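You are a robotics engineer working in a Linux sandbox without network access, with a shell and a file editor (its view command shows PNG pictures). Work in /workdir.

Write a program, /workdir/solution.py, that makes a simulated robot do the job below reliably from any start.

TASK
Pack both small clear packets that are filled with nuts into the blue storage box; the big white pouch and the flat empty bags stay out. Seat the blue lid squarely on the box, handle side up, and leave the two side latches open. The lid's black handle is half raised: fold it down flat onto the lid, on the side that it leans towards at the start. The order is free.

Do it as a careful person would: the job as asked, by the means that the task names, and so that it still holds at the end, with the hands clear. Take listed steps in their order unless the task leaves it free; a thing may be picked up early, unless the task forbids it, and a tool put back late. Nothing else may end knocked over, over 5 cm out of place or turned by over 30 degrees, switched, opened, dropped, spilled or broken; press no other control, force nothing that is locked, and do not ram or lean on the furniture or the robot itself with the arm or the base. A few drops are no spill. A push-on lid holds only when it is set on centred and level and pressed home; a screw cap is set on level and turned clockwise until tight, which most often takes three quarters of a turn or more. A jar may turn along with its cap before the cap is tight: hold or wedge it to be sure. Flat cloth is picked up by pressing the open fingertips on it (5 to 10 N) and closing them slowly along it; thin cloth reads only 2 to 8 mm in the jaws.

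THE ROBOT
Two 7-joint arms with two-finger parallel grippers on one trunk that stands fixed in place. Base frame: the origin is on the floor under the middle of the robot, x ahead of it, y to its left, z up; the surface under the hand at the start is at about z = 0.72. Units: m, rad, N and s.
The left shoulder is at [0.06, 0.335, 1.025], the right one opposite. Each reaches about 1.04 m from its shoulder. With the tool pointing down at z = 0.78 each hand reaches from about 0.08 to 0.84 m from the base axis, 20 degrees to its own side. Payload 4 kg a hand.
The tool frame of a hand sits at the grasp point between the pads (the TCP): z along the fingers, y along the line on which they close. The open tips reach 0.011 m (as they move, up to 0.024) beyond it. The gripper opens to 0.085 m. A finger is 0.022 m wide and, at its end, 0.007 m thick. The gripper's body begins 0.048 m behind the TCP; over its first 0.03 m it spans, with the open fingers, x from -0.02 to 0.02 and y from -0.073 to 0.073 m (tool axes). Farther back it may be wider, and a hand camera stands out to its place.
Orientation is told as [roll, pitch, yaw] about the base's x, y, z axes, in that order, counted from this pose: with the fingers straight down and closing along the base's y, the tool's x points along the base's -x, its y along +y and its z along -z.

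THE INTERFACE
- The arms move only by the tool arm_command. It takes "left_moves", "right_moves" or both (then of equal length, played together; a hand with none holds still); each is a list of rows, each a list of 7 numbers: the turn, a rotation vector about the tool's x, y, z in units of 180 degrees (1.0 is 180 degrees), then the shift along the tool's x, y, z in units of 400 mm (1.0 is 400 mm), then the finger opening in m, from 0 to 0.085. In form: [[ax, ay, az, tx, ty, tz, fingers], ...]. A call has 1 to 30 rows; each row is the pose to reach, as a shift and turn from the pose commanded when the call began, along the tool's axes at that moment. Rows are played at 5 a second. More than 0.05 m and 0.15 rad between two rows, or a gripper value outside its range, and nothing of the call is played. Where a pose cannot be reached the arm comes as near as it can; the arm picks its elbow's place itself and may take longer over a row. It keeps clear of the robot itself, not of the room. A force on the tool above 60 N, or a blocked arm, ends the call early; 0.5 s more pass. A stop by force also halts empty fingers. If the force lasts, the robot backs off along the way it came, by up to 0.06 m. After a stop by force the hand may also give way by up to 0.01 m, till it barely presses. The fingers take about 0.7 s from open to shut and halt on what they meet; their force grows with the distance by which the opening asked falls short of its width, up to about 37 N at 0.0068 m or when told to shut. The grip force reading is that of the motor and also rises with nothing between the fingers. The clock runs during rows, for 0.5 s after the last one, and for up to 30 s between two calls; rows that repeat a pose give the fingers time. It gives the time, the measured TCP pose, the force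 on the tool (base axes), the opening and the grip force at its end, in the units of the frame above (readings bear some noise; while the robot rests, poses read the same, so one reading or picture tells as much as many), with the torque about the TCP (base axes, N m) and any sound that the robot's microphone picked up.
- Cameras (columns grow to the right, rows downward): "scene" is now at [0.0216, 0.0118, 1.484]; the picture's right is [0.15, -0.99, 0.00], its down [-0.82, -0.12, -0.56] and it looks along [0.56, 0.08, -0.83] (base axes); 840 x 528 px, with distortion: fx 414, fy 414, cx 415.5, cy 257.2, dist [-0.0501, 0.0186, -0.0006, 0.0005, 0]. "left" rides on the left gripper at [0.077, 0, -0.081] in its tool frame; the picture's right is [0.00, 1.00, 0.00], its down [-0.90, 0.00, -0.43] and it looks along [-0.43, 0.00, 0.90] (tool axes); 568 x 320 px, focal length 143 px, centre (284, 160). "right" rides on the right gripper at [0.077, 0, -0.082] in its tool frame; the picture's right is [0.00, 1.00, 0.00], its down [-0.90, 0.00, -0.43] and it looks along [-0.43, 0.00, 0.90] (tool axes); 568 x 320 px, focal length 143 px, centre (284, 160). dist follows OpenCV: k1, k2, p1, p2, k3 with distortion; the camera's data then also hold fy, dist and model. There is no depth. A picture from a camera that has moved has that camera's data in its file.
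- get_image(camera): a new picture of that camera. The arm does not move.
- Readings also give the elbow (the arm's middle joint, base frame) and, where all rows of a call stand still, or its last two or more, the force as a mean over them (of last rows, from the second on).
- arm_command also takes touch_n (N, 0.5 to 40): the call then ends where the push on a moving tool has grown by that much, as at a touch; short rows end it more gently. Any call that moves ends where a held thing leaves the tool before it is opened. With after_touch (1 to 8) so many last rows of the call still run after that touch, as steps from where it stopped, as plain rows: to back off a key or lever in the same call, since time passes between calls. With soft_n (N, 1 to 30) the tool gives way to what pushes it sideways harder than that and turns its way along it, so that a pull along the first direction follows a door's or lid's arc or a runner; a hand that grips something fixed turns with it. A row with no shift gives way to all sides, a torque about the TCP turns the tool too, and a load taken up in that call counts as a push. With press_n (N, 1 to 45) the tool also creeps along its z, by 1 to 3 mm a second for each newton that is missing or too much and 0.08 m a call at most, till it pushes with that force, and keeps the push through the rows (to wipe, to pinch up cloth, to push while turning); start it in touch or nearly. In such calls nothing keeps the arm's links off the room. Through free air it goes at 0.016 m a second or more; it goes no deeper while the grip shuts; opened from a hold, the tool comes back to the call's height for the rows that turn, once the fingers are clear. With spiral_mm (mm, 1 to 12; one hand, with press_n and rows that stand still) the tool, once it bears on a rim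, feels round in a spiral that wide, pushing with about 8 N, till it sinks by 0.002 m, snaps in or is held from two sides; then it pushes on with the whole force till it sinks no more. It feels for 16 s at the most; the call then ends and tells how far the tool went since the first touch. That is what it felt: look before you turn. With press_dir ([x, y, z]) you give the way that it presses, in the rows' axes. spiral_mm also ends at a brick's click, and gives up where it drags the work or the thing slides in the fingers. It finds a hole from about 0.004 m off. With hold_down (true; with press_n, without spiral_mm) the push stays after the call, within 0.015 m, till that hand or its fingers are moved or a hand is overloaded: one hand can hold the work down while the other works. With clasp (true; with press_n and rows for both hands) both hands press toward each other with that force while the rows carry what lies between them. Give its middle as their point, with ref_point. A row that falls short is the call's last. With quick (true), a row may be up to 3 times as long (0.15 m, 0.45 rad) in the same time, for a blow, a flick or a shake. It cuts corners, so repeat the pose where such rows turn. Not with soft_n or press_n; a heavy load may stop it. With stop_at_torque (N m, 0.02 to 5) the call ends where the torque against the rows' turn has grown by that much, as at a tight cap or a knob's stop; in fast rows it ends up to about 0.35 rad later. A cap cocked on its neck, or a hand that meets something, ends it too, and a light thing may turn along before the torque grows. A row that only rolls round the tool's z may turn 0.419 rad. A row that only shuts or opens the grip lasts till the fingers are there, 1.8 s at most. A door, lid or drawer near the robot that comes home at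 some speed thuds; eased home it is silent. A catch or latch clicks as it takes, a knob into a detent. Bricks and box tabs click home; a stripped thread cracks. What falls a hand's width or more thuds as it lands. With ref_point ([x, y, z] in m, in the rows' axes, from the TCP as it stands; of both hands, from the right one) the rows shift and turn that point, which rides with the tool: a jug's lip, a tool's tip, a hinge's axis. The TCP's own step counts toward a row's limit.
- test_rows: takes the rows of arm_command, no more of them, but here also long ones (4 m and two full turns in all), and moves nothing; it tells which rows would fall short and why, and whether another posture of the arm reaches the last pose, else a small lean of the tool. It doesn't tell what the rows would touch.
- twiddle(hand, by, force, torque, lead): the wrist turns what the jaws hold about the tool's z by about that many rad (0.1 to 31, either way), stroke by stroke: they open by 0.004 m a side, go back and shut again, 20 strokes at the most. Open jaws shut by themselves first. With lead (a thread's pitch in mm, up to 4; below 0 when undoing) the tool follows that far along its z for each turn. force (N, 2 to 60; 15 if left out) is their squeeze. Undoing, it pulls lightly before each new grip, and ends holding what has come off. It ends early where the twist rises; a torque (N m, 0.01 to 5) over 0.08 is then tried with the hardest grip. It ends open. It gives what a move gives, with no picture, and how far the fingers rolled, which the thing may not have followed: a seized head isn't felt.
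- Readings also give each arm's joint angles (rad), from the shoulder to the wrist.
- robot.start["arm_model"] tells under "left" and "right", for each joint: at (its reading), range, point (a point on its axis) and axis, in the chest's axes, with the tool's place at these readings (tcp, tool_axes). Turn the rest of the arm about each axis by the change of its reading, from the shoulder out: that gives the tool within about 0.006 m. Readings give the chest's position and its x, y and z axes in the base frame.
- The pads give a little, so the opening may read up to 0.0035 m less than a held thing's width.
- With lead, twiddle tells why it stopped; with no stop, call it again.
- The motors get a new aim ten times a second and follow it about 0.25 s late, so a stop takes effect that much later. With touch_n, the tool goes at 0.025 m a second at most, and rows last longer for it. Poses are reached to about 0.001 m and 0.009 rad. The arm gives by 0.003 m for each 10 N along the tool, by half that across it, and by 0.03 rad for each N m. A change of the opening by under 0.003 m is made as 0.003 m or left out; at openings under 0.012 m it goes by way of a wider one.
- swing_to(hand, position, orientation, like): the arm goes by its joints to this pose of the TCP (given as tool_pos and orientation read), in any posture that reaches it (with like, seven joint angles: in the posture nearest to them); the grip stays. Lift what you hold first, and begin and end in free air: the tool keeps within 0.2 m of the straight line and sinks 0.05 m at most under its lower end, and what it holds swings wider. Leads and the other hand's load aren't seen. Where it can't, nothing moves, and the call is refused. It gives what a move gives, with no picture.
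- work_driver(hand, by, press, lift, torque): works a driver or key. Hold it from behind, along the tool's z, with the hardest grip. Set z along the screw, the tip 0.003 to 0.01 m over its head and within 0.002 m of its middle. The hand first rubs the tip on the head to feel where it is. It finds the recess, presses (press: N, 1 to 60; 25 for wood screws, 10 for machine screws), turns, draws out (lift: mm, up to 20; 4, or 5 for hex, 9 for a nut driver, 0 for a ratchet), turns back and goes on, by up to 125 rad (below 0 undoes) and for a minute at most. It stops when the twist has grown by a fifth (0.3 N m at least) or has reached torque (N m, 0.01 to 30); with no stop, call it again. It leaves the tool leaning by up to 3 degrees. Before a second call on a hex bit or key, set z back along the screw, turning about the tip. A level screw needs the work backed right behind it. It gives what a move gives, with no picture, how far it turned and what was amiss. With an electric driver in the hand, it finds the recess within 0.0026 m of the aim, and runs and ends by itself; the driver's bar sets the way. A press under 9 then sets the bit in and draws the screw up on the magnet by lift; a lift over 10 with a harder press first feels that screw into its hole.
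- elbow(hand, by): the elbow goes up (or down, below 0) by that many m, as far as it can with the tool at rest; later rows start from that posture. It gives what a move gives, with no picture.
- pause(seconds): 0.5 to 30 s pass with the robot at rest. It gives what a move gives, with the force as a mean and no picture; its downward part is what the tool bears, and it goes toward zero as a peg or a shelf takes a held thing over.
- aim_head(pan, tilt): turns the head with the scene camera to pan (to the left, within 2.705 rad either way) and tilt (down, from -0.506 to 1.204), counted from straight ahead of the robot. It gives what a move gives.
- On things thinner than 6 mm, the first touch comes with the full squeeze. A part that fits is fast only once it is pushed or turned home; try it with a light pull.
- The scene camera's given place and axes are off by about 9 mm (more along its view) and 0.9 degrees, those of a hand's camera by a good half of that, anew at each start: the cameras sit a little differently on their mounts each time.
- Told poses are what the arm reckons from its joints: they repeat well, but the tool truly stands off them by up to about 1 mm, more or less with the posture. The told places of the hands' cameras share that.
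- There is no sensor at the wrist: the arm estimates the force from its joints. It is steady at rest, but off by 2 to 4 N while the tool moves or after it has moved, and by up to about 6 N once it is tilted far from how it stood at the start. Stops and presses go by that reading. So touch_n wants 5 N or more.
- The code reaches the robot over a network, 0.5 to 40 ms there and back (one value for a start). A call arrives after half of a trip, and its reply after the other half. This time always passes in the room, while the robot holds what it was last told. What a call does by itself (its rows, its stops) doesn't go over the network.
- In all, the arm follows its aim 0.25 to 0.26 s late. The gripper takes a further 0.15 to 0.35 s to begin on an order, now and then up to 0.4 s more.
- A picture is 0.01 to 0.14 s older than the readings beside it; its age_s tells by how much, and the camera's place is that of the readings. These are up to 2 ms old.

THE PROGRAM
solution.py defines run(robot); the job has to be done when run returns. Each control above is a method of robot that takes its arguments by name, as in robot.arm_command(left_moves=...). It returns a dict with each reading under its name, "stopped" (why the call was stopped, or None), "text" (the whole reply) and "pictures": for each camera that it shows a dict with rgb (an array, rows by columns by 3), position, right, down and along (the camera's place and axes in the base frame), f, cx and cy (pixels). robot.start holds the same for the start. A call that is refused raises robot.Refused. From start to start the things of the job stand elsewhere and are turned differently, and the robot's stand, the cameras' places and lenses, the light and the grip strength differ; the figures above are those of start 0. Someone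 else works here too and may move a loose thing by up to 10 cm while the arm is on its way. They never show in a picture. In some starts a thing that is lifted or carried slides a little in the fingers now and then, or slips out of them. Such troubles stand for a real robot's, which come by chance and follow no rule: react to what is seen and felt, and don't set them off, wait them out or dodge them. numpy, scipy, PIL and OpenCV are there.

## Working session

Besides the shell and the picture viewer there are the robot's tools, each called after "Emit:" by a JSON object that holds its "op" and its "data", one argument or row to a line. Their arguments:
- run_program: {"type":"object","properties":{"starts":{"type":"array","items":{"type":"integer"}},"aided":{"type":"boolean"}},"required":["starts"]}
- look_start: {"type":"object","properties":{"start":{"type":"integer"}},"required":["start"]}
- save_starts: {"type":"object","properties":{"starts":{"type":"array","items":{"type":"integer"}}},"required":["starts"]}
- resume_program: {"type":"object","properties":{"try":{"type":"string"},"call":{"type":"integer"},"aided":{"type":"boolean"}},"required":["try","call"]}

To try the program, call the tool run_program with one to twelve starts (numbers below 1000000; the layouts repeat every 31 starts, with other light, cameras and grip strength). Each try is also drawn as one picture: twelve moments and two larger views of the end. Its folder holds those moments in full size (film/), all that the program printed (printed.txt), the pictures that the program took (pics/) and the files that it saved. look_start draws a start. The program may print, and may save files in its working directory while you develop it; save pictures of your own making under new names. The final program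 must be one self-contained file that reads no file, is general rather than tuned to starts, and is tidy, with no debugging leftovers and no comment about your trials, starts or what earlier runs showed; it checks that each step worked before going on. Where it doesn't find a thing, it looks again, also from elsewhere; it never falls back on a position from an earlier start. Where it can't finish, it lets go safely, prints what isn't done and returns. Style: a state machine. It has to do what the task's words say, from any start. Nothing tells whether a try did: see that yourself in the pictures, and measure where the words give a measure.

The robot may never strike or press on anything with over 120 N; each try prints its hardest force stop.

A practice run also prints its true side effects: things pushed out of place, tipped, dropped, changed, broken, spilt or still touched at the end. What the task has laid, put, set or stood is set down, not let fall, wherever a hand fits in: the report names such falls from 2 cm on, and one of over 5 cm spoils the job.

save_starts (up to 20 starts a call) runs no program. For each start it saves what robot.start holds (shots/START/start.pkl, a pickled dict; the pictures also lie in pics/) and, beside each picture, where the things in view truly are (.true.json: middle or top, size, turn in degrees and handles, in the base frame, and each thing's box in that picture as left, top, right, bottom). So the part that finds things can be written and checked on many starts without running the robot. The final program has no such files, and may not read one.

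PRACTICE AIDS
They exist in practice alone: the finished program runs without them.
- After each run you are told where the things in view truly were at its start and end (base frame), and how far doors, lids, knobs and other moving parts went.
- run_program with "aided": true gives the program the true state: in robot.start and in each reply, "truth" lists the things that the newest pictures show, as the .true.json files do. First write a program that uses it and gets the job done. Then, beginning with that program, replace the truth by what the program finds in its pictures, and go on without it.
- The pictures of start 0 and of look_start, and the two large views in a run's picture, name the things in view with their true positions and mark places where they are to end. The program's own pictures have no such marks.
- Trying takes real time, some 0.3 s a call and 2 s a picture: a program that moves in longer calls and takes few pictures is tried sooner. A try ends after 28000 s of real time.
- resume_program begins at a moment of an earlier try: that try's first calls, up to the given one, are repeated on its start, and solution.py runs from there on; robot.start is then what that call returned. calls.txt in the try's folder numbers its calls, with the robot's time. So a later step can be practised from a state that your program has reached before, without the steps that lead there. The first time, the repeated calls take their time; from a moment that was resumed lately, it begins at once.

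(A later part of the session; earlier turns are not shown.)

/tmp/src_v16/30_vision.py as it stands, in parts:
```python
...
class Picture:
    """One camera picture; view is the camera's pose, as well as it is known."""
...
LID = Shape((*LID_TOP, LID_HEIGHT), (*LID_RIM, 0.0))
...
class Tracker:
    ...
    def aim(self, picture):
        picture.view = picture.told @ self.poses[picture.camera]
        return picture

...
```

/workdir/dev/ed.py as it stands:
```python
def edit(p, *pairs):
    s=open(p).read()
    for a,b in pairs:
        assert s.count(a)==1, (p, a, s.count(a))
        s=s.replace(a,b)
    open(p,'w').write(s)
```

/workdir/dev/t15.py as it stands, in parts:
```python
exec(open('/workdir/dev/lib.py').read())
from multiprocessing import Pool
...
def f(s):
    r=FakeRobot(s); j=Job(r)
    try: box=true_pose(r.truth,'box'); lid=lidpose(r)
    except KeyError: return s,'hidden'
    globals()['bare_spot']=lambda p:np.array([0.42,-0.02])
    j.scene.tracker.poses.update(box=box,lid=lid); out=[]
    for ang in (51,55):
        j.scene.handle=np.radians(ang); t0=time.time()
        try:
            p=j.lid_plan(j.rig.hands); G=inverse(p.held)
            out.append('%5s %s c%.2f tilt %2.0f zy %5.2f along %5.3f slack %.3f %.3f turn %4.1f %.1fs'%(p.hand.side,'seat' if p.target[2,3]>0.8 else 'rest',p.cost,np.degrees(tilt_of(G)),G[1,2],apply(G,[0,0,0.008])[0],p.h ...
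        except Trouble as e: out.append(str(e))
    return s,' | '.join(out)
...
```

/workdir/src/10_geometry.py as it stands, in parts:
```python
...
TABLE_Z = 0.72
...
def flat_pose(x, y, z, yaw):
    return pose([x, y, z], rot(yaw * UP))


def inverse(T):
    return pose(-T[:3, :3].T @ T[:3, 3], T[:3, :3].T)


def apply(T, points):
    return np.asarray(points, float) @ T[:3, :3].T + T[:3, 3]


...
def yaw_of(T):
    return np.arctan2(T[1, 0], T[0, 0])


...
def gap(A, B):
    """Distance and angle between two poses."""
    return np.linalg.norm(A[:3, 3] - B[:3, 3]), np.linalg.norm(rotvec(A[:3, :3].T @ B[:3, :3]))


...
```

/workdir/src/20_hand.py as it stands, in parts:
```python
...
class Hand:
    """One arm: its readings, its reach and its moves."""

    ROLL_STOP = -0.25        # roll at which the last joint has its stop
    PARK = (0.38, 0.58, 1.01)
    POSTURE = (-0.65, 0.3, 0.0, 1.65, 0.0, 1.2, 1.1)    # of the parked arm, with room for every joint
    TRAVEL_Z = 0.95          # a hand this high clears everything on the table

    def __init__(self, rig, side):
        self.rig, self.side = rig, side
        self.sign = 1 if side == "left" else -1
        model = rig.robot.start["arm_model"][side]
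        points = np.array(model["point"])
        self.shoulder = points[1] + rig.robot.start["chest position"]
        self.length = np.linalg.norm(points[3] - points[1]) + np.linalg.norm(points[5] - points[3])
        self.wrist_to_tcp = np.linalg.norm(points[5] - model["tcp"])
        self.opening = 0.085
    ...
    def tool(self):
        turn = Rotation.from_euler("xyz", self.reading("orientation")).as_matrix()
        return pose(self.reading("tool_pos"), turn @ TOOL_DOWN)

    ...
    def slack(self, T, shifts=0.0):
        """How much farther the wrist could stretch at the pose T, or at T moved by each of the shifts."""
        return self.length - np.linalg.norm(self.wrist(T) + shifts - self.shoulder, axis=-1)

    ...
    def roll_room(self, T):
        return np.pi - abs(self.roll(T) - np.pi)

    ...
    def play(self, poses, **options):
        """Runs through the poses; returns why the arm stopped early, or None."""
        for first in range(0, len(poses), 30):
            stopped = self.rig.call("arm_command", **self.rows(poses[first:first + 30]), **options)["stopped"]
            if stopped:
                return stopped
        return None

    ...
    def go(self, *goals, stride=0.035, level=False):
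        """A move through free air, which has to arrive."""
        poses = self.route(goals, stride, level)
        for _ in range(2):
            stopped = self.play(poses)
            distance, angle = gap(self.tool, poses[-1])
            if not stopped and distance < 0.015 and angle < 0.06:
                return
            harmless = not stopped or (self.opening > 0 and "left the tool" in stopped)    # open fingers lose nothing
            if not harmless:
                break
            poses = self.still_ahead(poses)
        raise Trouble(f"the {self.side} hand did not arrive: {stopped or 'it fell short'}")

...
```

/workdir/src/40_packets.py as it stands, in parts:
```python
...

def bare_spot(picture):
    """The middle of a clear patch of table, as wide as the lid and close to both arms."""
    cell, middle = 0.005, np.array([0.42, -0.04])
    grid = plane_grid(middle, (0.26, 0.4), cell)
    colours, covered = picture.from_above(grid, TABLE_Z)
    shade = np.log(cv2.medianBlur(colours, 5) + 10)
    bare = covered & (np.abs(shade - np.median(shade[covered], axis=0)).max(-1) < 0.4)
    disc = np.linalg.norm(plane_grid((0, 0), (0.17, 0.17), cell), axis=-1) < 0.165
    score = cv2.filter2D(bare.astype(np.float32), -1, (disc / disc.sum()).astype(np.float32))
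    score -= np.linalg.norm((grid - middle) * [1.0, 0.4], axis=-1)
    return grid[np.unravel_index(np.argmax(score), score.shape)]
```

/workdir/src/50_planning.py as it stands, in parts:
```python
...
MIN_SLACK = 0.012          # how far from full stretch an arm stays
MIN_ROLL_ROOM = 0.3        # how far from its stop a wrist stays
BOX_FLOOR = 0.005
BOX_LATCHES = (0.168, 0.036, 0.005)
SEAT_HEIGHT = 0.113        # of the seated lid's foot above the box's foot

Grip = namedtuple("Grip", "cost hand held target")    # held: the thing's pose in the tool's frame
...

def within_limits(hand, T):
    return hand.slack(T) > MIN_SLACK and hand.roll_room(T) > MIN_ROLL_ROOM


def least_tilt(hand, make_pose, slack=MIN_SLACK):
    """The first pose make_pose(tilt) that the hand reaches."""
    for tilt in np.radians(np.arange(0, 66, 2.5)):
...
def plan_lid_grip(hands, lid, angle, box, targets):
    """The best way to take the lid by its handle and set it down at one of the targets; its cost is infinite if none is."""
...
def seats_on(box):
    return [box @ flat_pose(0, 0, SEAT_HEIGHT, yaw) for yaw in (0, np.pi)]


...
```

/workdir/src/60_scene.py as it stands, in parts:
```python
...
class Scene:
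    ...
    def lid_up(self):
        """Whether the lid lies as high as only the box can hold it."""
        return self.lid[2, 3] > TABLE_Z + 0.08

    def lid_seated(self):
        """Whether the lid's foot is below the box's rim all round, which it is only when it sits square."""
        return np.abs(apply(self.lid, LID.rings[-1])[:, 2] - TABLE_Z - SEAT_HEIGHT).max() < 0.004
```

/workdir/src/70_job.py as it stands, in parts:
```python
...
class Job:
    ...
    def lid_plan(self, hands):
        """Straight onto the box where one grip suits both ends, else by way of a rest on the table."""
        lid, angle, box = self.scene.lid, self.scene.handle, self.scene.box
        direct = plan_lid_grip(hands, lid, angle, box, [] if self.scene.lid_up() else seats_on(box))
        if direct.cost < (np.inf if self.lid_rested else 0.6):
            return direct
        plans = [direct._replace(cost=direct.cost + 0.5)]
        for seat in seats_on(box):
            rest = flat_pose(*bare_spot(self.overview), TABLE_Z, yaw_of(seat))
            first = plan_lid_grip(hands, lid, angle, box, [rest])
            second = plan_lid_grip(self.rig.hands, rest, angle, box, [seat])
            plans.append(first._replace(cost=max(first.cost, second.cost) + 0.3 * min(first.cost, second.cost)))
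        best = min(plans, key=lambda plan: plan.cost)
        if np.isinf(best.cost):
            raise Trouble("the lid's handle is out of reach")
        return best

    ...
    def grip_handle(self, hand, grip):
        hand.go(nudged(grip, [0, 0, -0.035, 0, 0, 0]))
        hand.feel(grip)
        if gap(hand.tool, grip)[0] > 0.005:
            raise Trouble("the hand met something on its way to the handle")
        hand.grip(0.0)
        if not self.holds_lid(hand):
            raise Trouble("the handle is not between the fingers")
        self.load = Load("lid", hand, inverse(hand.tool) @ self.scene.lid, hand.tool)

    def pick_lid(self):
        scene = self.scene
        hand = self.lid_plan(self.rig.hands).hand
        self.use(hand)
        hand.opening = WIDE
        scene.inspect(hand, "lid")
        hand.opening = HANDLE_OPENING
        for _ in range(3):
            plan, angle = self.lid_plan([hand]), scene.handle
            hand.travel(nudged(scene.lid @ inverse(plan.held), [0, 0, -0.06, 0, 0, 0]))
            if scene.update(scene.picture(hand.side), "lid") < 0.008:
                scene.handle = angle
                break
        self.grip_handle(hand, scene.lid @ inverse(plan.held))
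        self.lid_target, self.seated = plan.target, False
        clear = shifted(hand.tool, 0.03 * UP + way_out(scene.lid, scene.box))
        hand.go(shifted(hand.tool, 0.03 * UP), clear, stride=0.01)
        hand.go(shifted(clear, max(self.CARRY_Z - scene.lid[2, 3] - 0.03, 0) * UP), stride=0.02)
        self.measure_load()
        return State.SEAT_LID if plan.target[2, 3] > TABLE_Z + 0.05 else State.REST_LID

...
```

```bash
cd /workdir; cp -r src /tmp/src_v19; cat > /tmp/e1.py <<'EOF'
import sys; sys.path.insert(0,'/workdir/dev')
from ed import edit
edit('src/20_hand.py',
("""            stopped = self.play(poses)
            distance, angle""","""            stopped = self.play(poses + poses[-1:] * self.SETTLING_ROWS)
            distance, angle"""),
("""    TRAVEL_Z = 0.95          # a hand this high clears everything on the table
""","""    TRAVEL_Z = 0.95          # a hand this high clears everything on the table
    SETTLING_ROWS = 2
"""))
edit('src/70_job.py',
("""        if gap(hand.tool, grip)[0] > 0.005:
""","""        if apply(inverse(grip), hand.tool[:3, 3])[2] < -0.005:
"""),
("""        plans = [direct._replace(cost=direct.cost + 0.5)]
        for seat in seats_on(box):
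            rest = flat_pose(*bare_spot(self.overview), TABLE_Z, yaw_of(seat))
            first = plan_lid_grip(hands, lid, angle, box, [rest])
            second = plan_lid_grip(self.rig.hands, rest, angle, box, [seat])
            plans.append(first._replace(cost=max(first.cost, second.cost) + 0.3 * min(first.cost, second.cost)))
""","""        plans = [direct._replace(cost=direct.cost + 0.5)]
        for spot in bare_spots(self.overview):
            for seat in seats_on(box):
                rest = flat_pose(*spot, TABLE_Z, yaw_of(seat))
                first = plan_lid_grip(hands, lid, angle, box, [rest])
                second = plan_lid_grip(self.rig.hands, rest, angle, box, [seat])
                plans.append(first._replace(cost=max(first.cost, second.cost) + 0.3 * min(first.cost, second.cost)))
            if any(np.isfinite(plan.cost) for plan in plans[1:]):
                break
"""))
edit('src/60_scene.py',
("""        return np.abs(apply(self.lid, LID.rings[-1])[:, 2] - TABLE_Z - SEAT_HEIGHT).max() < 0.004
""","""        return self.lid_up() and apply(self.lid, LID.rings[-1])[:, 2].max() < TABLE_Z + SEAT_HEIGHT + 0.004
"""))
edit('src/40_packets.py',
('''def bare_spot(picture):
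    """The middle of a clear patch of table, as wide as the lid and close to both arms."""''',
'''def bare_spots(picture, count=8):
    """Middles of clear patches of table, as wide as the lid and close to both arms, the best first."""'''),
("""    return grid[np.unravel_index(np.argmax(score), score.shape)]
""","""    spots = []
    for _ in range(count):
        spots.append(grid[np.unravel_index(np.argmax(score), score.shape)])
        score[np.linalg.norm(grid - spots[-1], axis=-1) < 0.04] = -np.inf
    return spots
"""))
edit('src/50_planning.py',
("""def within_limits(hand, T):
    return hand.slack(T) > MIN_SLACK and hand.roll_room(T) > MIN_ROLL_ROOM
""",'''def within_limits(hand, T):
    """Whether the arm can come to the pose along the tool, neither stretched out nor folded up."""
    wrist = hand.wrist(T) - APPROACH * T[:3, 2]
    cramped = wrist[0] < MIN_WRIST_X or np.linalg.norm(wrist - hand.shoulder) < MIN_SPAN
    return not cramped and hand.slack(T) > MIN_SLACK and hand.roll_room(T) > MIN_ROLL_ROOM
'''),
("""MIN_ROLL_ROOM = 0.3        # how far from its stop a wrist stays
""","""MIN_ROLL_ROOM = 0.3        # how far from its stop a wrist stays
MIN_SPAN = 0.27            # how far from its shoulder
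MIN_WRIST_X = 0.11         # and how far ahead of the trunk
APPROACH = 0.06            # length of the straight way to a grip
"""))
s=open('src/70_job.py').read()
s=s.replace("[0, 0, -0.06, 0, 0, 0]","[0, 0, -APPROACH, 0, 0, 0]")
open('src/70_job.py','w').write(s)
edit('dev/t15.py',("globals()['bare_spot']=lambda p:np.array([0.42,-0.02])","j.overview=j.scene.tracker.aim(Picture('scene',r.start['pictures']['scene'],j.rig.balance['scene']))"),
("out.append('%5s %s c%.2f","out.append(str(np.round(p.target[:2,3],2))+'%5s %s c%.2f"))
EOF
python /tmp/e1.py && ./build.sh dev && cat dev/lib.py && python dev/t15.py
```

```text
1434 solution.py
import glob,pickle,sys,time
_src=''.join(open(f).read() for f in sorted(glob.glob('/workdir/src/[0-9]*.py')))
exec(compile(_src,'sol','exec'))
np.set_printoptions(precision=4,suppress=True,linewidth=160)
def load(f):
    v=pickle.load(open(f,'rb')); p=Picture(v['cam'],v['pic'],white_balance(cv2.imread(f.rsplit('/',1)[0]+'/pics/000_%s.png'%v['cam'])[...,::-1])); t=v.get('truth') or []
    p.truth=t['things'] if isinstance(t,dict) else t; p.last=v.get('last'); p.file=f; return p
def true_pose(truth,name):
    T={t['name']:t for t in truth}
    if name=='box':
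        t=T['storage box']; return flat_pose(*t['centre'][:2],TABLE_Z,np.radians(t['yaw']))
    t=T['storage box lid']; return flat_pose(*t['centre'][:2],t['centre'][2]-0.01,np.radians(t['yaw']))
def bgr(p,scale=1):
    im=(255*(np.clip(p.rgb if hasattr(p,'rgb') else p,0,255)/255.)**0.65).astype(np.uint8)[...,::-1]
    return cv2.resize(im,None,fx=scale,fy=scale,interpolation=cv2.INTER_CUBIC)
def dots(im,uv,scale,col=(0,255,255),r=1):
    for u,v in uv:
        if abs(u)<5000 and abs(v)<5000: cv2.circle(im,(int((u+.5)*scale),int((v+.5)*scale)),r,col,-1)
def overlay(im,p,shape,T,scale,col=(0,255,255)):
    own,_=shape.silhouette((inverse(T)@p.view)[:3,3]); dots(im,p.project(apply(T,own)),scale,col)
def mosaic(ims,cols):
    h=max(i.shape[0] for i in ims); w=max(i.shape[1] for i in ims); M=np.zeros((h*-(-len(ims)//cols),w*cols,3),np.uint8)
    for k,i in enumerate(ims): M[k//cols*h:k//cols*h+i.shape[0],k%cols*w:k%cols*w+i.shape[1]]=i
    return M
def err(T,G):
    return '%5.1f %5.1f %5.1f yaw %5.1f tilt %4.1f'%(*(1000*(T[:3,3]-G[:3,3])),np.degrees(wrap(yaw_of(T)-yaw_of(G),np.pi)),np.degrees(tilt_of(T)))
import json
def loadpng(f):
    d=json.load(open(f[:-4]+'.json')); d['rgb']=cv2.imread(f)[...,::-1]; cam=f[:-4].rsplit('_',1)[1]
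    p=Picture(cam,d,white_balance(cv2.imread(f.rsplit('/',1)[0]+'/000_%s.png'%cam)[...,::-1])); p.file=f; return p
class FakeRobot:
    def __init__(self,s): self.start=pickle.load(open(f'/workdir/shots/{s}/start.pkl','rb')); self.truth=json.load(open(f'/workdir/shots/{s}/pics/000_scene.true.json'))['things']
0 [ 0.42 -0.04]right rest c0.54 tilt  0 zy  0.00 along 0.000 slack 0.053 0.255 turn -2.3 0.2s | [ 0.42 -0.04]right rest c0.54 tilt  0 zy  0.00 along 0.000 slack 0.051 0.256 turn -2.3 0.2s
1 [0.41 0.  ]right rest c0.77 tilt 30 zy -0.49 along 0.000 slack 0.028 0.400 turn  0.2 0.2s | [0.41 0.  ]right rest c0.76 tilt 30 zy -0.47 along 0.000 slack 0.026 0.414 turn  0.2 0.2s
2 [0.42 0.02]right rest c0.55 tilt  5 zy -0.02 along -0.000 slack 0.027 0.231 turn -1.3 0.1s | [0.42 0.02]right rest c0.56 tilt  5 zy -0.02 along -0.000 slack 0.027 0.229 turn -1.3 0.1s
3 [ 0.42 -0.03]right rest c0.88 tilt 25 zy  0.00 along 0.001 slack 0.035 0.350 turn  1.4 0.2s | [ 0.42 -0.03]right rest c0.84 tilt 25 zy  0.00 along 0.001 slack 0.035 0.348 turn  1.4 0.2s
4 [0.44 0.05]right rest c0.65 tilt 10 zy -0.13 along -0.000 slack 0.023 0.260 turn  0.9 0.2s | [0.44 0.05]right rest c0.65 tilt 10 zy -0.13 along -0.000 slack 0.021 0.259 turn  0.9 0.2s
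5 [0.44 0.2 ]right rest c2.22 tilt 50 zy  0.13 along 0.002 slack 0.022 0.186 turn  0.1 0.3s | [0.44 0.2 ]right rest c2.22 tilt 50 zy  0.13 along 0.002 slack 0.023 0.188 turn  0.1 0.3s
6 [0.41 0.  ]right rest c0.88 tilt 15 zy  0.09 along 0.000 slack 0.012 0.283 turn  2.0 0.2s | [0.41 0.  ]right rest c0.83 tilt 15 zy  0.09 along 0.000 slack 0.013 0.281 turn  2.0 0.2s
7 [ 0.42 -0.02]right rest c0.66 tilt 30 zy -0.09 along -0.001 slack 0.017 0.175 turn -1.0 0.2s | [ 0.42 -0.02]right rest c0.66 tilt 30 zy -0.09 along -0.001 slack 0.016 0.174 turn -1.0 0.2s
8 [ 0.34 -0.3 ]right rest c0.23 tilt  5 zy  0.00 along -0.000 slack 0.029 0.457 turn -1.8 0.1s | [ 0.34 -0.3 ]right rest c0.23 tilt  5 zy  0.00 along -0.000 slack 0.030 0.455 turn -1.8 0.1s
9 [0.39 0.08]right rest c0.69 tilt  0 zy  0.00 along 0.000 slack 0.050 0.221 turn  1.9 0.1s | [0.39 0.08]right rest c0.69 tilt  0 zy  0.00 along 0.000 slack 0.048 0.219 turn  1.9 0.1s
10 [ 0.42 -0.04]right rest c1.02 tilt 50 zy  0.00 along -0.002 slack 0.029 0.094 turn -1.9 0.2s | [ 0.42 -0.04]right rest c1.02 tilt 50 zy  0.00 along -0.002 slack 0.029 0.093 turn -1.9 0.2s
11 [ 0.42 -0.01]right rest c0.50 tilt 20 zy -0.32 along 0.000 slack 0.030 0.361 turn  0.1 0.1s | [ 0.42 -0.01]right rest c0.51 tilt 20 zy -0.32 along 0.000 slack 0.028 0.360 turn  0.1 0.1s
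12 [0.75 0.09]right seat c0.54 tilt 25 zy -0.32 along 0.001 slack 0.093 0.059 turn  1.1 0.0s | [0.75 0.09]right seat c0.54 tilt 25 zy -0.32 along 0.001 slack 0.092 0.057 turn  1.1 0.0s
13 [0.39 0.1 ] left rest c1.02 tilt 55 zy -0.14 along -0.002 slack 0.035 0.456 turn -0.9 0.2s | [0.39 0.1 ]right rest c0.87 tilt 35 zy -0.50 along -0.001 slack 0.025 0.191 turn -0.9 0.2s
14 [0.38 0.03]right rest c0.46 tilt 20 zy  0.00 along -0.001 slack 0.018 0.173 turn -1.4 0.1s | [0.38 0.03]right rest c0.47 tilt 20 zy  0.00 along -0.001 slack 0.017 0.171 turn -1.4 0.1s
15 [ 0.42 -0.04]right rest c0.80 tilt 35 zy  0.10 along 0.001 slack 0.028 0.418 turn  0.4 0.2s | [ 0.42 -0.04]right rest c0.80 tilt 35 zy  0.10 along 0.001 slack 0.029 0.419 turn  0.4 0.2s
16 [0.44 0.05]right rest c0.84 tilt 25 zy -0.37 along 0.000 slack 0.014 0.117 turn -1.5 0.2s | [0.44 0.05]right rest c0.84 tilt 25 zy -0.37 along 0.000 slack 0.012 0.119 turn -1.5 0.2s
17 [ 0.42 -0.04]right rest c0.82 tilt 25 zy -0.40 along -0.000 slack 0.032 0.423 turn  0.6 0.2s | [ 0.42 -0.04]right rest c0.82 tilt 25 zy -0.40 along -0.000 slack 0.030 0.420 turn  0.6 0.2s
18 [0.75 0.09]right seat c0.58 tilt 25 zy -0.32 along 0.001 slack 0.097 0.059 turn  1.7 0.0s | [0.75 0.09]right seat c0.58 tilt 25 zy -0.32 along 0.001 slack 0.098 0.057 turn  1.7 0.0s
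19 [0.44 0.01]right rest c0.49 tilt 20 zy -0.12 along -0.001 slack 0.017 0.187 turn -1.3 0.2s | [0.44 0.01]right rest c0.49 tilt 20 zy -0.12 along -0.001 slack 0.016 0.186 turn -1.3 0.2s
20 [ 0.42 -0.04]right rest c0.70 tilt 20 zy -0.26 along -0.000 slack 0.013 0.383 turn  1.0 0.1s | [ 0.42 -0.04]right rest c0.70 tilt 20 zy -0.30 along -0.000 slack 0.014 0.373 turn  1.0 0.1s
21 [ 0.42 -0.03]right rest c0.69 tilt  5 zy  0.08 along -0.000 slack 0.021 0.252 turn  1.7 0.1s | [ 0.42 -0.03]right rest c0.69 tilt  5 zy  0.08 along -0.000 slack 0.023 0.253 turn  1.7 0.1s
22 [0.4  0.08]right rest c1.01 tilt 30 zy  0.00 along 0.001 slack 0.015 0.138 turn  2.7 0.2s | [0.4  0.08]right rest c1.01 tilt 30 zy  0.00 along 0.001 slack 0.015 0.136 turn  2.7 0.2s
23 [ 0.42 -0.03]right rest c0.61 tilt  5 zy -0.08 along 0.000 slack 0.029 0.231 turn -1.8 0.1s | [ 0.42 -0.03]right rest c0.61 tilt  5 zy -0.08 along 0.000 slack 0.027 0.232 turn -1.8 0.1s
24 [0.75 0.14] left seat c0.58 tilt 30 zy  0.38 along 0.001 slack 0.032 0.122 turn  0.1 0.0s | [0.75 0.14] left seat c0.57 tilt 30 zy  0.32 along 0.001 slack 0.026 0.107 turn  0.1 0.0s
25 [0.75 0.14] left seat c0.43 tilt 25 zy -0.14 along -0.001 slack 0.028 0.095 turn -0.1 0.0s | [0.75 0.14] left seat c0.44 tilt 25 zy -0.14 along -0.001 slack 0.026 0.093 turn -0.1 0.0s
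26 [ 0.39 -0.16]right rest c0.75 tilt 20 zy  0.26 along -0.000 slack 0.019 0.270 turn -2.6 0.2s | [ 0.39 -0.16]right rest c0.74 tilt 20 zy  0.26 along -0.000 slack 0.021 0.268 turn -2.6 0.2s
27 [ 0.42 -0.  ]right rest c1.41 tilt 45 zy  0.45 along -0.002 slack 0.027 0.203 turn  2.4 0.3s | [ 0.42 -0.  ]right rest c1.20 tilt 45 zy  0.35 along 0.001 slack 0.013 0.238 turn  2.4 0.3s
28 [ 0.42 -0.03]right rest c0.58 tilt  0 zy  0.00 along 0.000 slack 0.019 0.278 turn  1.0 0.1s | [ 0.42 -0.03]right rest c0.58 tilt  0 zy  0.00 along 0.000 slack 0.016 0.276 turn  1.0 0.1s
29 [ 0.42 -0.  ]right rest c0.59 tilt 20 zy  0.34 along 0.000 slack 0.025 0.184 turn  1.6 0.4s | [ 0.42 -0.  ]right rest c0.55 tilt 20 zy  0.32 along 0.000 slack 0.060 0.209 turn  1.6 0.3s
30 [ 0.36 -0.18]right rest c0.57 tilt 25 zy  0.00 along 0.001 slack 0.016 0.449 turn  1.2 0.1s | [0.75 0.09]right seat c0.60 tilt 30 zy -0.25 along 0.001 slack 0.036 0.063 turn  1.2 0.0s
```

Emit:
{"op": "run_program", "data": {
  "starts": [10,17,19,20,21,22,23,24,25,26,28,29],
  "aided": true
}}

```text
start 10: the program ran to its end; ended at 308 s after 140 calls; force stops 0; side effects: none; picture: runs/021_start10/film.png
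truly, at the start (base frame, m): nut packet middle [0.651, 0.139, 0.75], turned -90.0 degrees; storage box middle [0.801, 0.139, 0.78], turned -90.0 degrees; nut packet middle [0.371, 0.158, 0.73], turned -39.0 degrees; storage box lid middle [0.98, -0.139, 0.73], turned -164.0 degrees; storage box handle middle [0.984, -0.154, 0.759], turned to 54.8 degrees (shut 0.0, open 180.0)
truly, at the end (base frame, m): storage box middle [0.801, 0.139, 0.78], turned -90.0 degrees; storage box lid middle [0.803, 0.138, 0.843], turned 90.0 degrees; storage box handle middle [0.776, 0.138, 0.849], turned to -0.0 degrees (shut 0.0, open 180.0); flour scoop middle [0.6, -0.63, 0.736], turned -86.0 degrees; kitchen scale tare button middle [0.674, -0.515, 0.739], slid to -0.0 (shut 0.0, open 0.002); small zip bag middle [0.582, -0.368, 0.722]; small zip bag middle [0.572, 0.334, 0.722]
truly, parts that move: storage box handle turns from 0 (shut) to 180 (open) degrees: 54.8 at the start, -0 to 62.3 on the way, -0 at the end; kitchen scale tare button slides from 0 (shut) to 2 (open) mm: -0 at the start, -0 to -0 on the way, -0 at the end; left box latch turns from 0 (shut) to 80 (open) degrees: 80 at the start, 80 to 80 on the way, 80 at the end; right box latch turns from 0 (shut) to 80 (open) degrees: 80 at the start, 80 to 80 on the way, 80 at the end
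PICK_PACKET: the packet did not come along
PICK_LID: the left hand did not arrive: stopped in row 6 (left hand): the held thing left the tool; the commanded pose is now the measured one
calls 140 cpu 23

start 17: the program ran to its end; ended at 255 s after 112 calls; force stops 0; side effects: none; picture: runs/021_start17/film.png
truly, at the start (base frame, m): nut packet middle [0.601, 0.139, 0.75], turned -90.0 degrees; storage box middle [0.904, 0.122, 0.78], turned -39.0 degrees; nut packet middle [0.428, 0.234, 0.73], turned -145.0 degrees; storage box lid middle [0.903, -0.193, 0.73], turned 107.0 degrees; storage box handle middle [0.888, -0.198, 0.759], turned to 54.8 degrees (shut 0.0, open 180.0); clear tub middle [0.601, 0.139, 0.747], turned -90.0 degrees; small zip bag middle [0.535, -0.148, 0.722]; small zip bag middle [0.522, 0.334, 0.722]; small zip bag middle [0.53, -0.258, 0.722]; spoon middle [0.646, 0.32, 0.769], turned 94.0 degrees; bowl middle [0.644, 0.353, 0.756], turned -90.0 degrees; torn zip bag middle [0.625, -0.258, 0.722]; small zip bag middle [0.532, -0.368, 0.722]; left box latch middle [0.8, 0.205, 0.82], turned to 80.0 degrees (shut 0.0, open 80.0)
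truly, at the end (base frame, m): storage box middle [0.904, 0.122, 0.78], turned -39.0 degrees; storage box lid middle [0.904, 0.121, 0.843], turned 142.0 degrees; storage box handle middle [0.887, 0.1, 0.849], turned to -0.0 degrees (shut 0.0, open 180.0); flour scoop middle [0.55, -0.63, 0.736], turned -86.0 degrees; kitchen scale tare button middle [0.624, -0.515, 0.739], slid to -0.0 (shut 0.0, open 0.002); small zip bag middle [0.532, -0.368, 0.722]; small zip bag middle [0.522, 0.334, 0.722]; nut pouch middle [0.688, 0.532, 0.736]; bowl middle [0.644, 0.353, 0.756], turned -90.0 degrees; spoon middle [0.646, 0.32, 0.769], turned 94.0 degrees; kitchen scale middle [0.71, -0.46, 0.729], turned -90.0 degrees
truly, parts that move: storage box handle turns from 0 (shut) to 180 (open) degrees: 54.8 at the start, -0 to 61.8 on the way, -0 at the end; left box latch turns from 0 (shut) to 80 (open) degrees: 80 at the start, 80 to 80 on the way, 80 at the end; kitchen scale tare button slides from 0 (shut) to 2 (open) mm: -0 at the start, -0 to -0 on the way, -0 at the end; right box latch turns from 0 (shut) to 80 (open) degrees: 80 at the start, 80 to 80 on the way, 80 at the end

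calls 112 cpu 18

start 19: the program ran to its end; ended at 239 s after 114 calls; force stops 0; side effects: none; picture: runs/021_start19/film.png
truly, at the start (base frame, m): nut packet middle [0.601, 0.189, 0.75], turned -90.0 degrees; storage box middle [0.751, 0.189, 0.78], turned -90.0 degrees; nut packet middle [0.372, 0.209, 0.73], turned -172.0 degrees; storage box lid middle [0.871, -0.139, 0.73], turned 163.0 degrees; storage box handle middle [0.866, -0.154, 0.759], turned to 54.8 degrees (shut 0.0, open 180.0); small zip bag middle [0.53, -0.208, 0.722]; small zip bag middle [0.535, -0.098, 0.722]; small zip bag middle [0.532, -0.318, 0.722]; clear tub middle [0.601, 0.189, 0.747], turned -90.0 degrees; torn zip bag middle [0.625, -0.208, 0.722]
truly, at the end (base frame, m): storage box middle [0.751, 0.189, 0.78], turned -90.0 degrees; storage box lid middle [0.752, 0.188, 0.843], turned 90.0 degrees; storage box handle middle [0.724, 0.188, 0.849], turned to -0.0 degrees (shut 0.0, open 180.0); flour scoop middle [0.55, -0.58, 0.736], turned -86.0 degrees; small zip bag middle [0.522, 0.384, 0.722]; kitchen scale tare button middle [0.624, -0.465, 0.739], slid to -0.0 (shut 0.0, open 0.002); bowl middle [0.644, 0.403, 0.756], turned -90.0 degrees; spoon middle [0.646, 0.37, 0.769], turned 94.0 degrees; small zip bag middle [0.532, -0.318, 0.722]; nut pouch middle [0.688, 0.582, 0.736]
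truly, parts that move: storage box handle turns from 0 (shut) to 180 (open) degrees: 54.8 at the start, -0 to 54.8 on the way, -0 at the end; kitchen scale tare button slides from 0 (shut) to 2 (open) mm: -0 at the start, -0 to -0 on the way, -0 at the end; left box latch turns from 0 (shut) to 80 (open) degrees: 80 at the start, 80 to 80 on the way, 80 at the end; right box latch turns from 0 (shut) to 80 (open) degrees: 80 at the start, 80 to 80 on the way, 80 at the end

calls 114 cpu 16

start 20: the program ran to its end; ended at 266 s after 123 calls; force stops 0; side effects: clear tub tipped; clear tub was pushed out of place; picture: runs/021_start20/film.png
truly, at the start (base frame, m): nut packet middle [0.601, 0.089, 0.75], turned -90.0 degrees; storage box middle [0.84, 0.064, 0.78], turned 2.0 degrees; nut packet middle [0.276, 0.237, 0.73], turned -87.0 degrees; storage box lid middle [0.899, -0.242, 0.73], turned 124.0 degrees; storage box handle middle [0.886, -0.251, 0.759], turned to 54.8 degrees (shut 0.0, open 180.0)
truly, at the end (base frame, m): storage box middle [0.841, 0.058, 0.78], turned 2.0 degrees; storage box lid middle [0.841, 0.056, 0.843], turned -178.0 degrees; storage box handle middle [0.841, 0.029, 0.849], turned to -0.0 degrees (shut 0.0, open 180.0); flour scoop middle [0.55, -0.68, 0.736], turned -86.0 degrees; small zip bag middle [0.532, -0.418, 0.722]; kitchen scale tare button middle [0.624, -0.565, 0.739], slid to -0.0 (shut 0.0, open 0.002); small zip bag middle [0.53, -0.308, 0.722]; nut pouch middle [0.688, 0.482, 0.736]; small zip bag middle [0.522, 0.284, 0.722]; kitchen scale middle [0.71, -0.51, 0.729], turned -90.0 degrees
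truly, parts that move: storage box handle turns from 0 (shut) to 180 (open) degrees: 54.8 at the start, -0 to 71.3 on the way, -0 at the end; kitchen scale tare button slides from 0 (shut) to 2 (open) mm: -0 at the start, -0 to -0 on the way, -0 at the end; left box latch turns from 0 (shut) to 80 (open) degrees: 80 at the start, 80 to 80 on the way, 80 at the end; right box latch turns from 0 (shut) to 80 (open) degrees: 80 at the start, 80 to 80 on the way, 80 at the end

calls 123 cpu 17

start 21: the program ran to its end; ended at 243 s after 115 calls; force stops 0; side effects: none; picture: runs/021_start21/film.png
truly, at the start (base frame, m): nut packet middle [0.601, 0.139, 0.75], turned -90.0 degrees; storage box middle [0.898, 0.122, 0.78], turned 6.0 degrees; nut packet middle [0.317, 0.119, 0.73], turned -163.0 degrees; storage box lid middle [0.765, -0.226, 0.731], turned -90.0 degrees; storage box handle middle [0.781, -0.226, 0.76], turned to 54.8 degrees (shut 0.0, open 180.0); small zip bag middle [0.53, -0.258, 0.722]; small zip bag middle [0.535, -0.148, 0.722]; small zip bag middle [0.532, -0.368, 0.722]; torn zip bag middle [0.621, -0.254, 0.722]; clear tub middle [0.601, 0.139, 0.747], turned -90.0 degrees; small zip bag middle [0.522, 0.334, 0.722]; kitchen scale tare button middle [0.624, -0.515, 0.739], slid to -0.0 (shut 0.0, open 0.002)
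truly, at the end (base frame, m): storage box middle [0.898, 0.122, 0.78], turned 6.0 degrees; storage box lid middle [0.898, 0.119, 0.843], turned 6.0 degrees; storage box handle middle [0.895, 0.147, 0.849], turned to -0.0 degrees (shut 0.0, open 180.0); flour scoop middle [0.55, -0.63, 0.736], turned -86.0 degrees; kitchen scale tare button middle [0.624, -0.515, 0.739], slid to -0.0 (shut 0.0, open 0.002); small zip bag middle [0.532, -0.368, 0.722]; small zip bag middle [0.522, 0.334, 0.722]; nut pouch middle [0.688, 0.532, 0.736]; bowl middle [0.644, 0.353, 0.756], turned -90.0 degrees; spoon middle [0.646, 0.32, 0.769], turned 94.0 degrees; kitchen scale middle [0.71, -0.46, 0.729], turned -90.0 degrees
truly, parts that move: storage box handle turns from 0 (shut) to 180 (open) degrees: 54.8 at the start, -0 to 54.8 on the way, -0 at the end; kitchen scale tare button slides from 0 (shut) to 2 (open) mm: -0 at the start, -0 to -0 on the way, -0 at the end; left box latch turns from 0 (shut) to 80 (open) degrees: 80 at the start, 80 to 80 on the way, 80 at the end; right box latch turns from 0 (shut) to 80 (open) degrees: 80 at the start, 80 to 80 on the way, 80 at the end

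calls 115 cpu 18

start 22: the program ran to its end; ended at 250 s after 116 calls; force stops 0; side effects: none; picture: runs/021_start22/film.png
truly, at the start (base frame, m): nut packet middle [0.601, 0.139, 0.75], turned -90.0 degrees; storage box middle [0.938, 0.161, 0.78], turned -17.0 degrees; nut packet middle [0.451, -0.123, 0.73], turned 176.0 degrees; storage box lid middle [0.931, -0.235, 0.73], turned 10.0 degrees; storage box handle middle [0.929, -0.22, 0.759], turned to 54.8 degrees (shut 0.0, open 180.0); clear tub middle [0.601, 0.139, 0.747], turned -90.0 degrees; small zip bag middle [0.53, -0.258, 0.722]; small zip bag middle [0.522, 0.334, 0.722]; small zip bag middle [0.535, -0.148, 0.722]; small zip bag middle [0.532, -0.368, 0.722]; spoon middle [0.646, 0.32, 0.769], turned 94.0 degrees; bowl middle [0.644, 0.353, 0.756], turned -90.0 degrees; torn zip bag middle [0.625, -0.258, 0.722]; left box latch middle [0.81, 0.199, 0.82], turned to 80.0 degrees (shut 0.0, open 80.0)
truly, at the end (base frame, m): storage box middle [0.938, 0.161, 0.78], turned -17.0 degrees; storage box lid middle [0.938, 0.159, 0.843], turned -17.0 degrees; storage box handle middle [0.946, 0.185, 0.849], turned to -0.0 degrees (shut 0.0, open 180.0); flour scoop middle [0.55, -0.63, 0.736], turned -86.0 degrees; kitchen scale tare button middle [0.624, -0.515, 0.739], slid to -0.0 (shut 0.0, open 0.002); small zip bag middle [0.532, -0.368, 0.722]; small zip bag middle [0.522, 0.334, 0.722]; nut pouch middle [0.688, 0.532, 0.736]; bowl middle [0.644, 0.353, 0.756], turned -90.0 degrees; spoon middle [0.646, 0.32, 0.769], turned 94.0 degrees; kitchen scale middle [0.71, -0.46, 0.729], turned -90.0 degrees
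truly, parts that move: storage box handle turns from 0 (shut) to 180 (open) degrees: 54.8 at the start, -0 to 55.3 on the way, -0 at the end; left box latch turns from 0 (shut) to 80 (open) degrees: 80 at the start, 80 to 80 on the way, 80 at the end; kitchen scale tare button slides from 0 (shut) to 2 (open) mm: -0 at the start, -0 to -0 on the way, -0 at the end; right box latch turns from 0 (shut) to 80 (open) degrees: 80 at the start, 80 to 80 on the way, 80 at the end
SWING #116 left [-1.41  0.48 -1.11  1.64  0.44  1.3   0.72] -> [-0.7   0.28 -0.04  1.65  0.01  1.22  1.14] None
calls 116 cpu 19

start 23: the program ran to its end; ended at 268 s after 128 calls; force stops 0; side effects: none; picture: runs/021_start23/film.png
truly, at the start (base frame, m): nut packet middle [0.601, 0.139, 0.75], turned -90.0 degrees; storage box middle [0.89, 0.159, 0.78], turned 176.0 degrees; nut packet middle [0.386, 0.196, 0.73], turned 21.0 degrees; storage box lid middle [0.79, -0.148, 0.73], turned 98.0 degrees; storage box handle middle [0.774, -0.15, 0.759], turned to 54.8 degrees (shut 0.0, open 180.0); small zip bag middle [0.535, -0.148, 0.722]; small zip bag middle [0.53, -0.258, 0.722]; clear tub middle [0.601, 0.139, 0.747], turned -90.0 degrees; torn zip bag middle [0.625, -0.258, 0.722]; small zip bag middle [0.522, 0.334, 0.722]; small zip bag middle [0.532, -0.368, 0.722]
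truly, at the end (base frame, m): storage box middle [0.89, 0.159, 0.78], turned 176.0 degrees; storage box lid middle [0.89, 0.157, 0.843], turned -3.0 degrees; storage box handle middle [0.892, 0.184, 0.849], turned to -0.0 degrees (shut 0.0, open 180.0); flour scoop middle [0.55, -0.63, 0.736], turned -86.0 degrees; kitchen scale tare button middle [0.624, -0.515, 0.739], slid to -0.0 (shut 0.0, open 0.002); small zip bag middle [0.532, -0.368, 0.722]; small zip bag middle [0.522, 0.334, 0.722]; nut pouch middle [0.688, 0.532, 0.736]; bowl middle [0.644, 0.353, 0.756], turned -90.0 degrees; spoon middle [0.646, 0.32, 0.769], turned 94.0 degrees; kitchen scale middle [0.71, -0.46, 0.729], turned -90.0 degrees
truly, parts that move: storage box handle turns from 0 (shut) to 180 (open) degrees: 54.8 at the start, -0 to 55.1 on the way, -0 at the end; kitchen scale tare button slides from 0 (shut) to 2 (open) mm: -0 at the start, -0 to -0 on the way, -0 at the end; right box latch turns from 0 (shut) to 80 (open) degrees: 80 at the start, 80 to 80 on the way, 80 at the end; left box latch turns from 0 (shut) to 80 (open) degrees: 80 at the start, 80 to 80 on the way, 80 at the end
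PICK_PACKET: the packet did not come along
calls 128 cpu 20

start 24: the program ran to its end; ended at 201 s after 92 calls; force stops 0; side effects: none; picture: runs/021_start24/film.png
truly, at the start (base frame, m): nut packet middle [0.601, 0.139, 0.75], turned -90.0 degrees; storage box middle [0.751, 0.139, 0.78], turned -90.0 degrees; nut packet middle [0.315, 0.118, 0.73], turned -92.0 degrees; storage box lid middle [0.7, -0.21, 0.731], turned -97.0 degrees; storage box handle middle [0.716, -0.212, 0.759], turned to 54.8 degrees (shut 0.0, open 180.0); clear tub middle [0.601, 0.139, 0.747], turned -90.0 degrees; small zip bag middle [0.522, 0.334, 0.722]; right box latch middle [0.751, 0.005, 0.82], turned to 80.0 degrees (shut 0.0, open 80.0); left box latch middle [0.751, 0.272, 0.82], turned to 80.0 degrees (shut 0.0, open 80.0); small zip bag middle [0.535, -0.148, 0.722]; spoon middle [0.646, 0.32, 0.769], turned 94.0 degrees
truly, at the end (base frame, m): storage box middle [0.751, 0.139, 0.78], turned -90.0 degrees; storage box lid middle [0.75, 0.139, 0.843], turned -90.0 degrees; storage box handle middle [0.778, 0.139, 0.849], turned to -0.0 degrees (shut 0.0, open 180.0); flour scoop middle [0.55, -0.63, 0.736], turned -86.0 degrees; kitchen scale tare button middle [0.624, -0.515, 0.739], slid to -0.0 (shut 0.0, open 0.002); small zip bag middle [0.532, -0.368, 0.722]; small zip bag middle [0.522, 0.334, 0.722]; nut pouch middle [0.688, 0.532, 0.736]; bowl middle [0.644, 0.353, 0.756], turned -90.0 degrees; spoon middle [0.646, 0.32, 0.769], turned 94.0 degrees; kitchen scale middle [0.71, -0.46, 0.729], turned -90.0 degrees
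truly, parts that move: storage box handle turns from 0 (shut) to 180 (open) degrees: 54.8 at the start, -0 to 54.8 on the way, -0 at the end; right box latch turns from 0 (shut) to 80 (open) degrees: 80 at the start, 80 to 80 on the way, 80 at the end; left box latch turns from 0 (shut) to 80 (open) degrees: 80 at the start, 80 to 80 on the way, 80 at the end; kitchen scale tare button slides from 0 (shut) to 2 (open) mm: -0 at the start, -0 to -0 on the way, -0 at the end

calls 92 cpu 14

start 25: the program ran to its end; ended at 203 s after 92 calls; force stops 0; side effects: none; picture: runs/021_start25/film.png
truly, at the start (base frame, m): nut packet middle [0.601, 0.139, 0.75], turned -90.0 degrees; storage box middle [0.751, 0.139, 0.78], turned -90.0 degrees; nut packet middle [0.439, -0.08, 0.73], turned -152.0 degrees; storage box lid middle [0.694, -0.226, 0.732], turned 97.0 degrees; storage box handle middle [0.679, -0.228, 0.76], turned to 54.7 degrees (shut 0.0, open 180.0); small zip bag middle [0.53, -0.258, 0.722]; small zip bag middle [0.532, -0.368, 0.722]; small zip bag middle [0.535, -0.148, 0.722]; clear tub middle [0.601, 0.139, 0.747], turned -90.0 degrees; right box latch middle [0.751, 0.005, 0.82], turned to 80.0 degrees (shut 0.0, open 80.0); kitchen scale tare button middle [0.624, -0.515, 0.739], slid to -0.0 (shut 0.0, open 0.002)
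truly, at the end (base frame, m): storage box middle [0.751, 0.139, 0.78], turned -90.0 degrees; storage box lid middle [0.752, 0.138, 0.843], turned 90.0 degrees; storage box handle middle [0.725, 0.138, 0.849], turned to -0.0 degrees (shut 0.0, open 180.0); flour scoop middle [0.55, -0.63, 0.736], turned -86.0 degrees; kitchen scale tare button middle [0.624, -0.515, 0.739], slid to -0.0 (shut 0.0, open 0.002); small zip bag middle [0.532, -0.368, 0.722]; small zip bag middle [0.522, 0.334, 0.722]; nut pouch middle [0.688, 0.532, 0.736]; bowl middle [0.644, 0.353, 0.756], turned -90.0 degrees; spoon middle [0.646, 0.32, 0.769], turned 94.0 degrees; kitchen scale middle [0.71, -0.46, 0.729], turned -90.0 degrees
truly, parts that move: storage box handle turns from 0 (shut) to 180 (open) degrees: 54.7 at the start, -0 to 57.9 on the way, -0 at the end; right box latch turns from 0 (shut) to 80 (open) degrees: 80 at the start, 80 to 80 on the way, 80 at the end; kitchen scale tare button slides from 0 (shut) to 2 (open) mm: -0 at the start, -0 to -0 on the way, -0 at the end; left box latch turns from 0 (shut) to 80 (open) degrees: 80 at the start, 80 to 80 on the way, 80 at the end

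calls 92 cpu 14

start 26: the program ran to its end; ended at 243 s after 112 calls; force stops 0; side effects: none; picture: runs/021_start26/film.png
truly, at the start (base frame, m): nut packet middle [0.651, 0.089, 0.75], turned -90.0 degrees; storage box middle [0.854, 0.079, 0.78], turned -86.0 degrees; nut packet middle [0.453, 0.037, 0.73], turned -50.0 degrees; storage box lid middle [0.854, -0.252, 0.73], turned -115.0 degrees; storage box handle middle [0.868, -0.259, 0.759], turned to 54.8 degrees (shut 0.0, open 180.0); small zip bag middle [0.585, -0.198, 0.722]; small zip bag middle [0.58, -0.308, 0.722]
truly, at the end (base frame, m): storage box middle [0.854, 0.079, 0.78], turned -86.0 degrees; storage box lid middle [0.856, 0.078, 0.843], turned 95.0 degrees; storage box handle middle [0.828, 0.076, 0.849], turned to -0.0 degrees (shut 0.0, open 180.0); flour scoop middle [0.6, -0.68, 0.736], turned -86.0 degrees; small zip bag middle [0.582, -0.418, 0.722]; kitchen scale tare button middle [0.674, -0.565, 0.739], slid to -0.0 (shut 0.0, open 0.002); small zip bag middle [0.58, -0.308, 0.722]
truly, parts that move: storage box handle turns from 0 (shut) to 180 (open) degrees: 54.8 at the start, -0 to 54.8 on the way, -0 at the end; kitchen scale tare button slides from 0 (shut) to 2 (open) mm: -0 at the start, -0 to -0 on the way, -0 at the end; left box latch turns from 0 (shut) to 80 (open) degrees: 80 at the start, 80 to 80 on the way, 80 at the end; right box latch turns from 0 (shut) to 80 (open) degrees: 80 at the start, 80 to 80 on the way, 80 at the end

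calls 112 cpu 17

start 28: the program ran to its end; ended at 239 s after 112 calls; force stops 0; side effects: none; picture: runs/021_start28/film.png
truly, at the start (base frame, m): nut packet middle [0.65, 0.139, 0.75], turned -90.0 degrees; storage box middle [0.88, 0.12, 0.78], turned -14.0 degrees; nut packet middle [0.404, 0.214, 0.73], turned 169.0 degrees; storage box lid middle [0.782, -0.19, 0.732], turned 106.0 degrees; storage box handle middle [0.767, -0.194, 0.761], turned to 54.6 degrees (shut 0.0, open 180.0); small zip bag middle [0.585, -0.148, 0.722]; small zip bag middle [0.58, -0.258, 0.722]; small zip bag middle [0.572, 0.334, 0.722]; small zip bag middle [0.582, -0.368, 0.722]; clear tub middle [0.65, 0.139, 0.747], turned -90.0 degrees; torn zip bag middle [0.674, -0.258, 0.722]; left box latch middle [0.75, 0.151, 0.82], turned to 80.0 degrees (shut 0.0, open 80.0)
truly, at the end (base frame, m): storage box middle [0.88, 0.12, 0.78], turned -14.0 degrees; storage box lid middle [0.88, 0.12, 0.843], turned 166.0 degrees; storage box handle middle [0.873, 0.093, 0.849], turned to -0.0 degrees (shut 0.0, open 180.0); flour scoop middle [0.6, -0.63, 0.736], turned -86.0 degrees; kitchen scale tare button middle [0.674, -0.515, 0.739], slid to -0.0 (shut 0.0, open 0.002); small zip bag middle [0.582, -0.368, 0.722]; small zip bag middle [0.572, 0.334, 0.722]
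truly, parts that move: storage box handle turns from 0 (shut) to 180 (open) degrees: 54.6 at the start, -0 to 54.6 on the way, -0 at the end; left box latch turns from 0 (shut) to 80 (open) degrees: 80 at the start, 80 to 80 on the way, 80 at the end; kitchen scale tare button slides from 0 (shut) to 2 (open) mm: -0 at the start, -0 to -0 on the way, -0 at the end; right box latch turns from 0 (shut) to 80 (open) degrees: 80 at the start, 80 to 80 on the way, 80 at the end

calls 112 cpu 17

start 29: the program ran to its end; ended at 315 s after 149 calls; force stops 0; side effects: none; picture: runs/021_start29/film.png
truly, at the start (base frame, m): nut packet middle [0.601, 0.139, 0.75], turned -90.0 degrees; storage box middle [0.751, 0.139, 0.78], turned -90.0 degrees; nut packet middle [0.341, 0.245, 0.73], turned 36.0 degrees; storage box lid middle [0.755, -0.11, 0.73], turned 0.0 degrees; storage box handle middle [0.755, -0.094, 0.759], turned to 54.8 degrees (shut 0.0, open 180.0); small zip bag middle [0.535, -0.148, 0.722]; small zip bag middle [0.53, -0.258, 0.722]; torn zip bag middle [0.625, -0.258, 0.722]; small zip bag middle [0.532, -0.368, 0.722]
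truly, at the end (base frame, m): storage box middle [0.74, 0.139, 0.78], turned -90.0 degrees; storage box lid middle [0.738, 0.14, 0.843], turned 90.0 degrees; storage box handle middle [0.711, 0.14, 0.849], turned to -0.0 degrees (shut 0.0, open 180.0); flour scoop middle [0.55, -0.63, 0.736], turned -86.0 degrees; kitchen scale tare button middle [0.624, -0.515, 0.739], slid to -0.0 (shut 0.0, open 0.002); small zip bag middle [0.532, -0.368, 0.722]; small zip bag middle [0.522, 0.334, 0.722]; nut pouch middle [0.688, 0.532, 0.736]; bowl middle [0.644, 0.353, 0.756], turned -90.0 degrees; spoon middle [0.646, 0.32, 0.769], turned 94.0 degrees; kitchen scale middle [0.71, -0.46, 0.729], turned -90.0 degrees
truly, parts that move: storage box handle turns from 0 (shut) to 180 (open) degrees: 54.8 at the start, -0 to 78.6 on the way, -0 at the end; kitchen scale tare button slides from 0 (shut) to 2 (open) mm: -0 at the start, -0 to -0 on the way, -0 at the end; left box latch turns from 0 (shut) to 80 (open) degrees: 80 at the start, 80 to 80 on the way, 80 at the end; right box latch turns from 0 (shut) to 80 (open) degrees: 80 at the start, 80 to 80 on the way, 80 at the end
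PICK_LID: the left hand did not arrive: stopped in row 4 (left hand): the held thing left the tool; the commanded pose is now the measured one
calls 149 cpu 21
```

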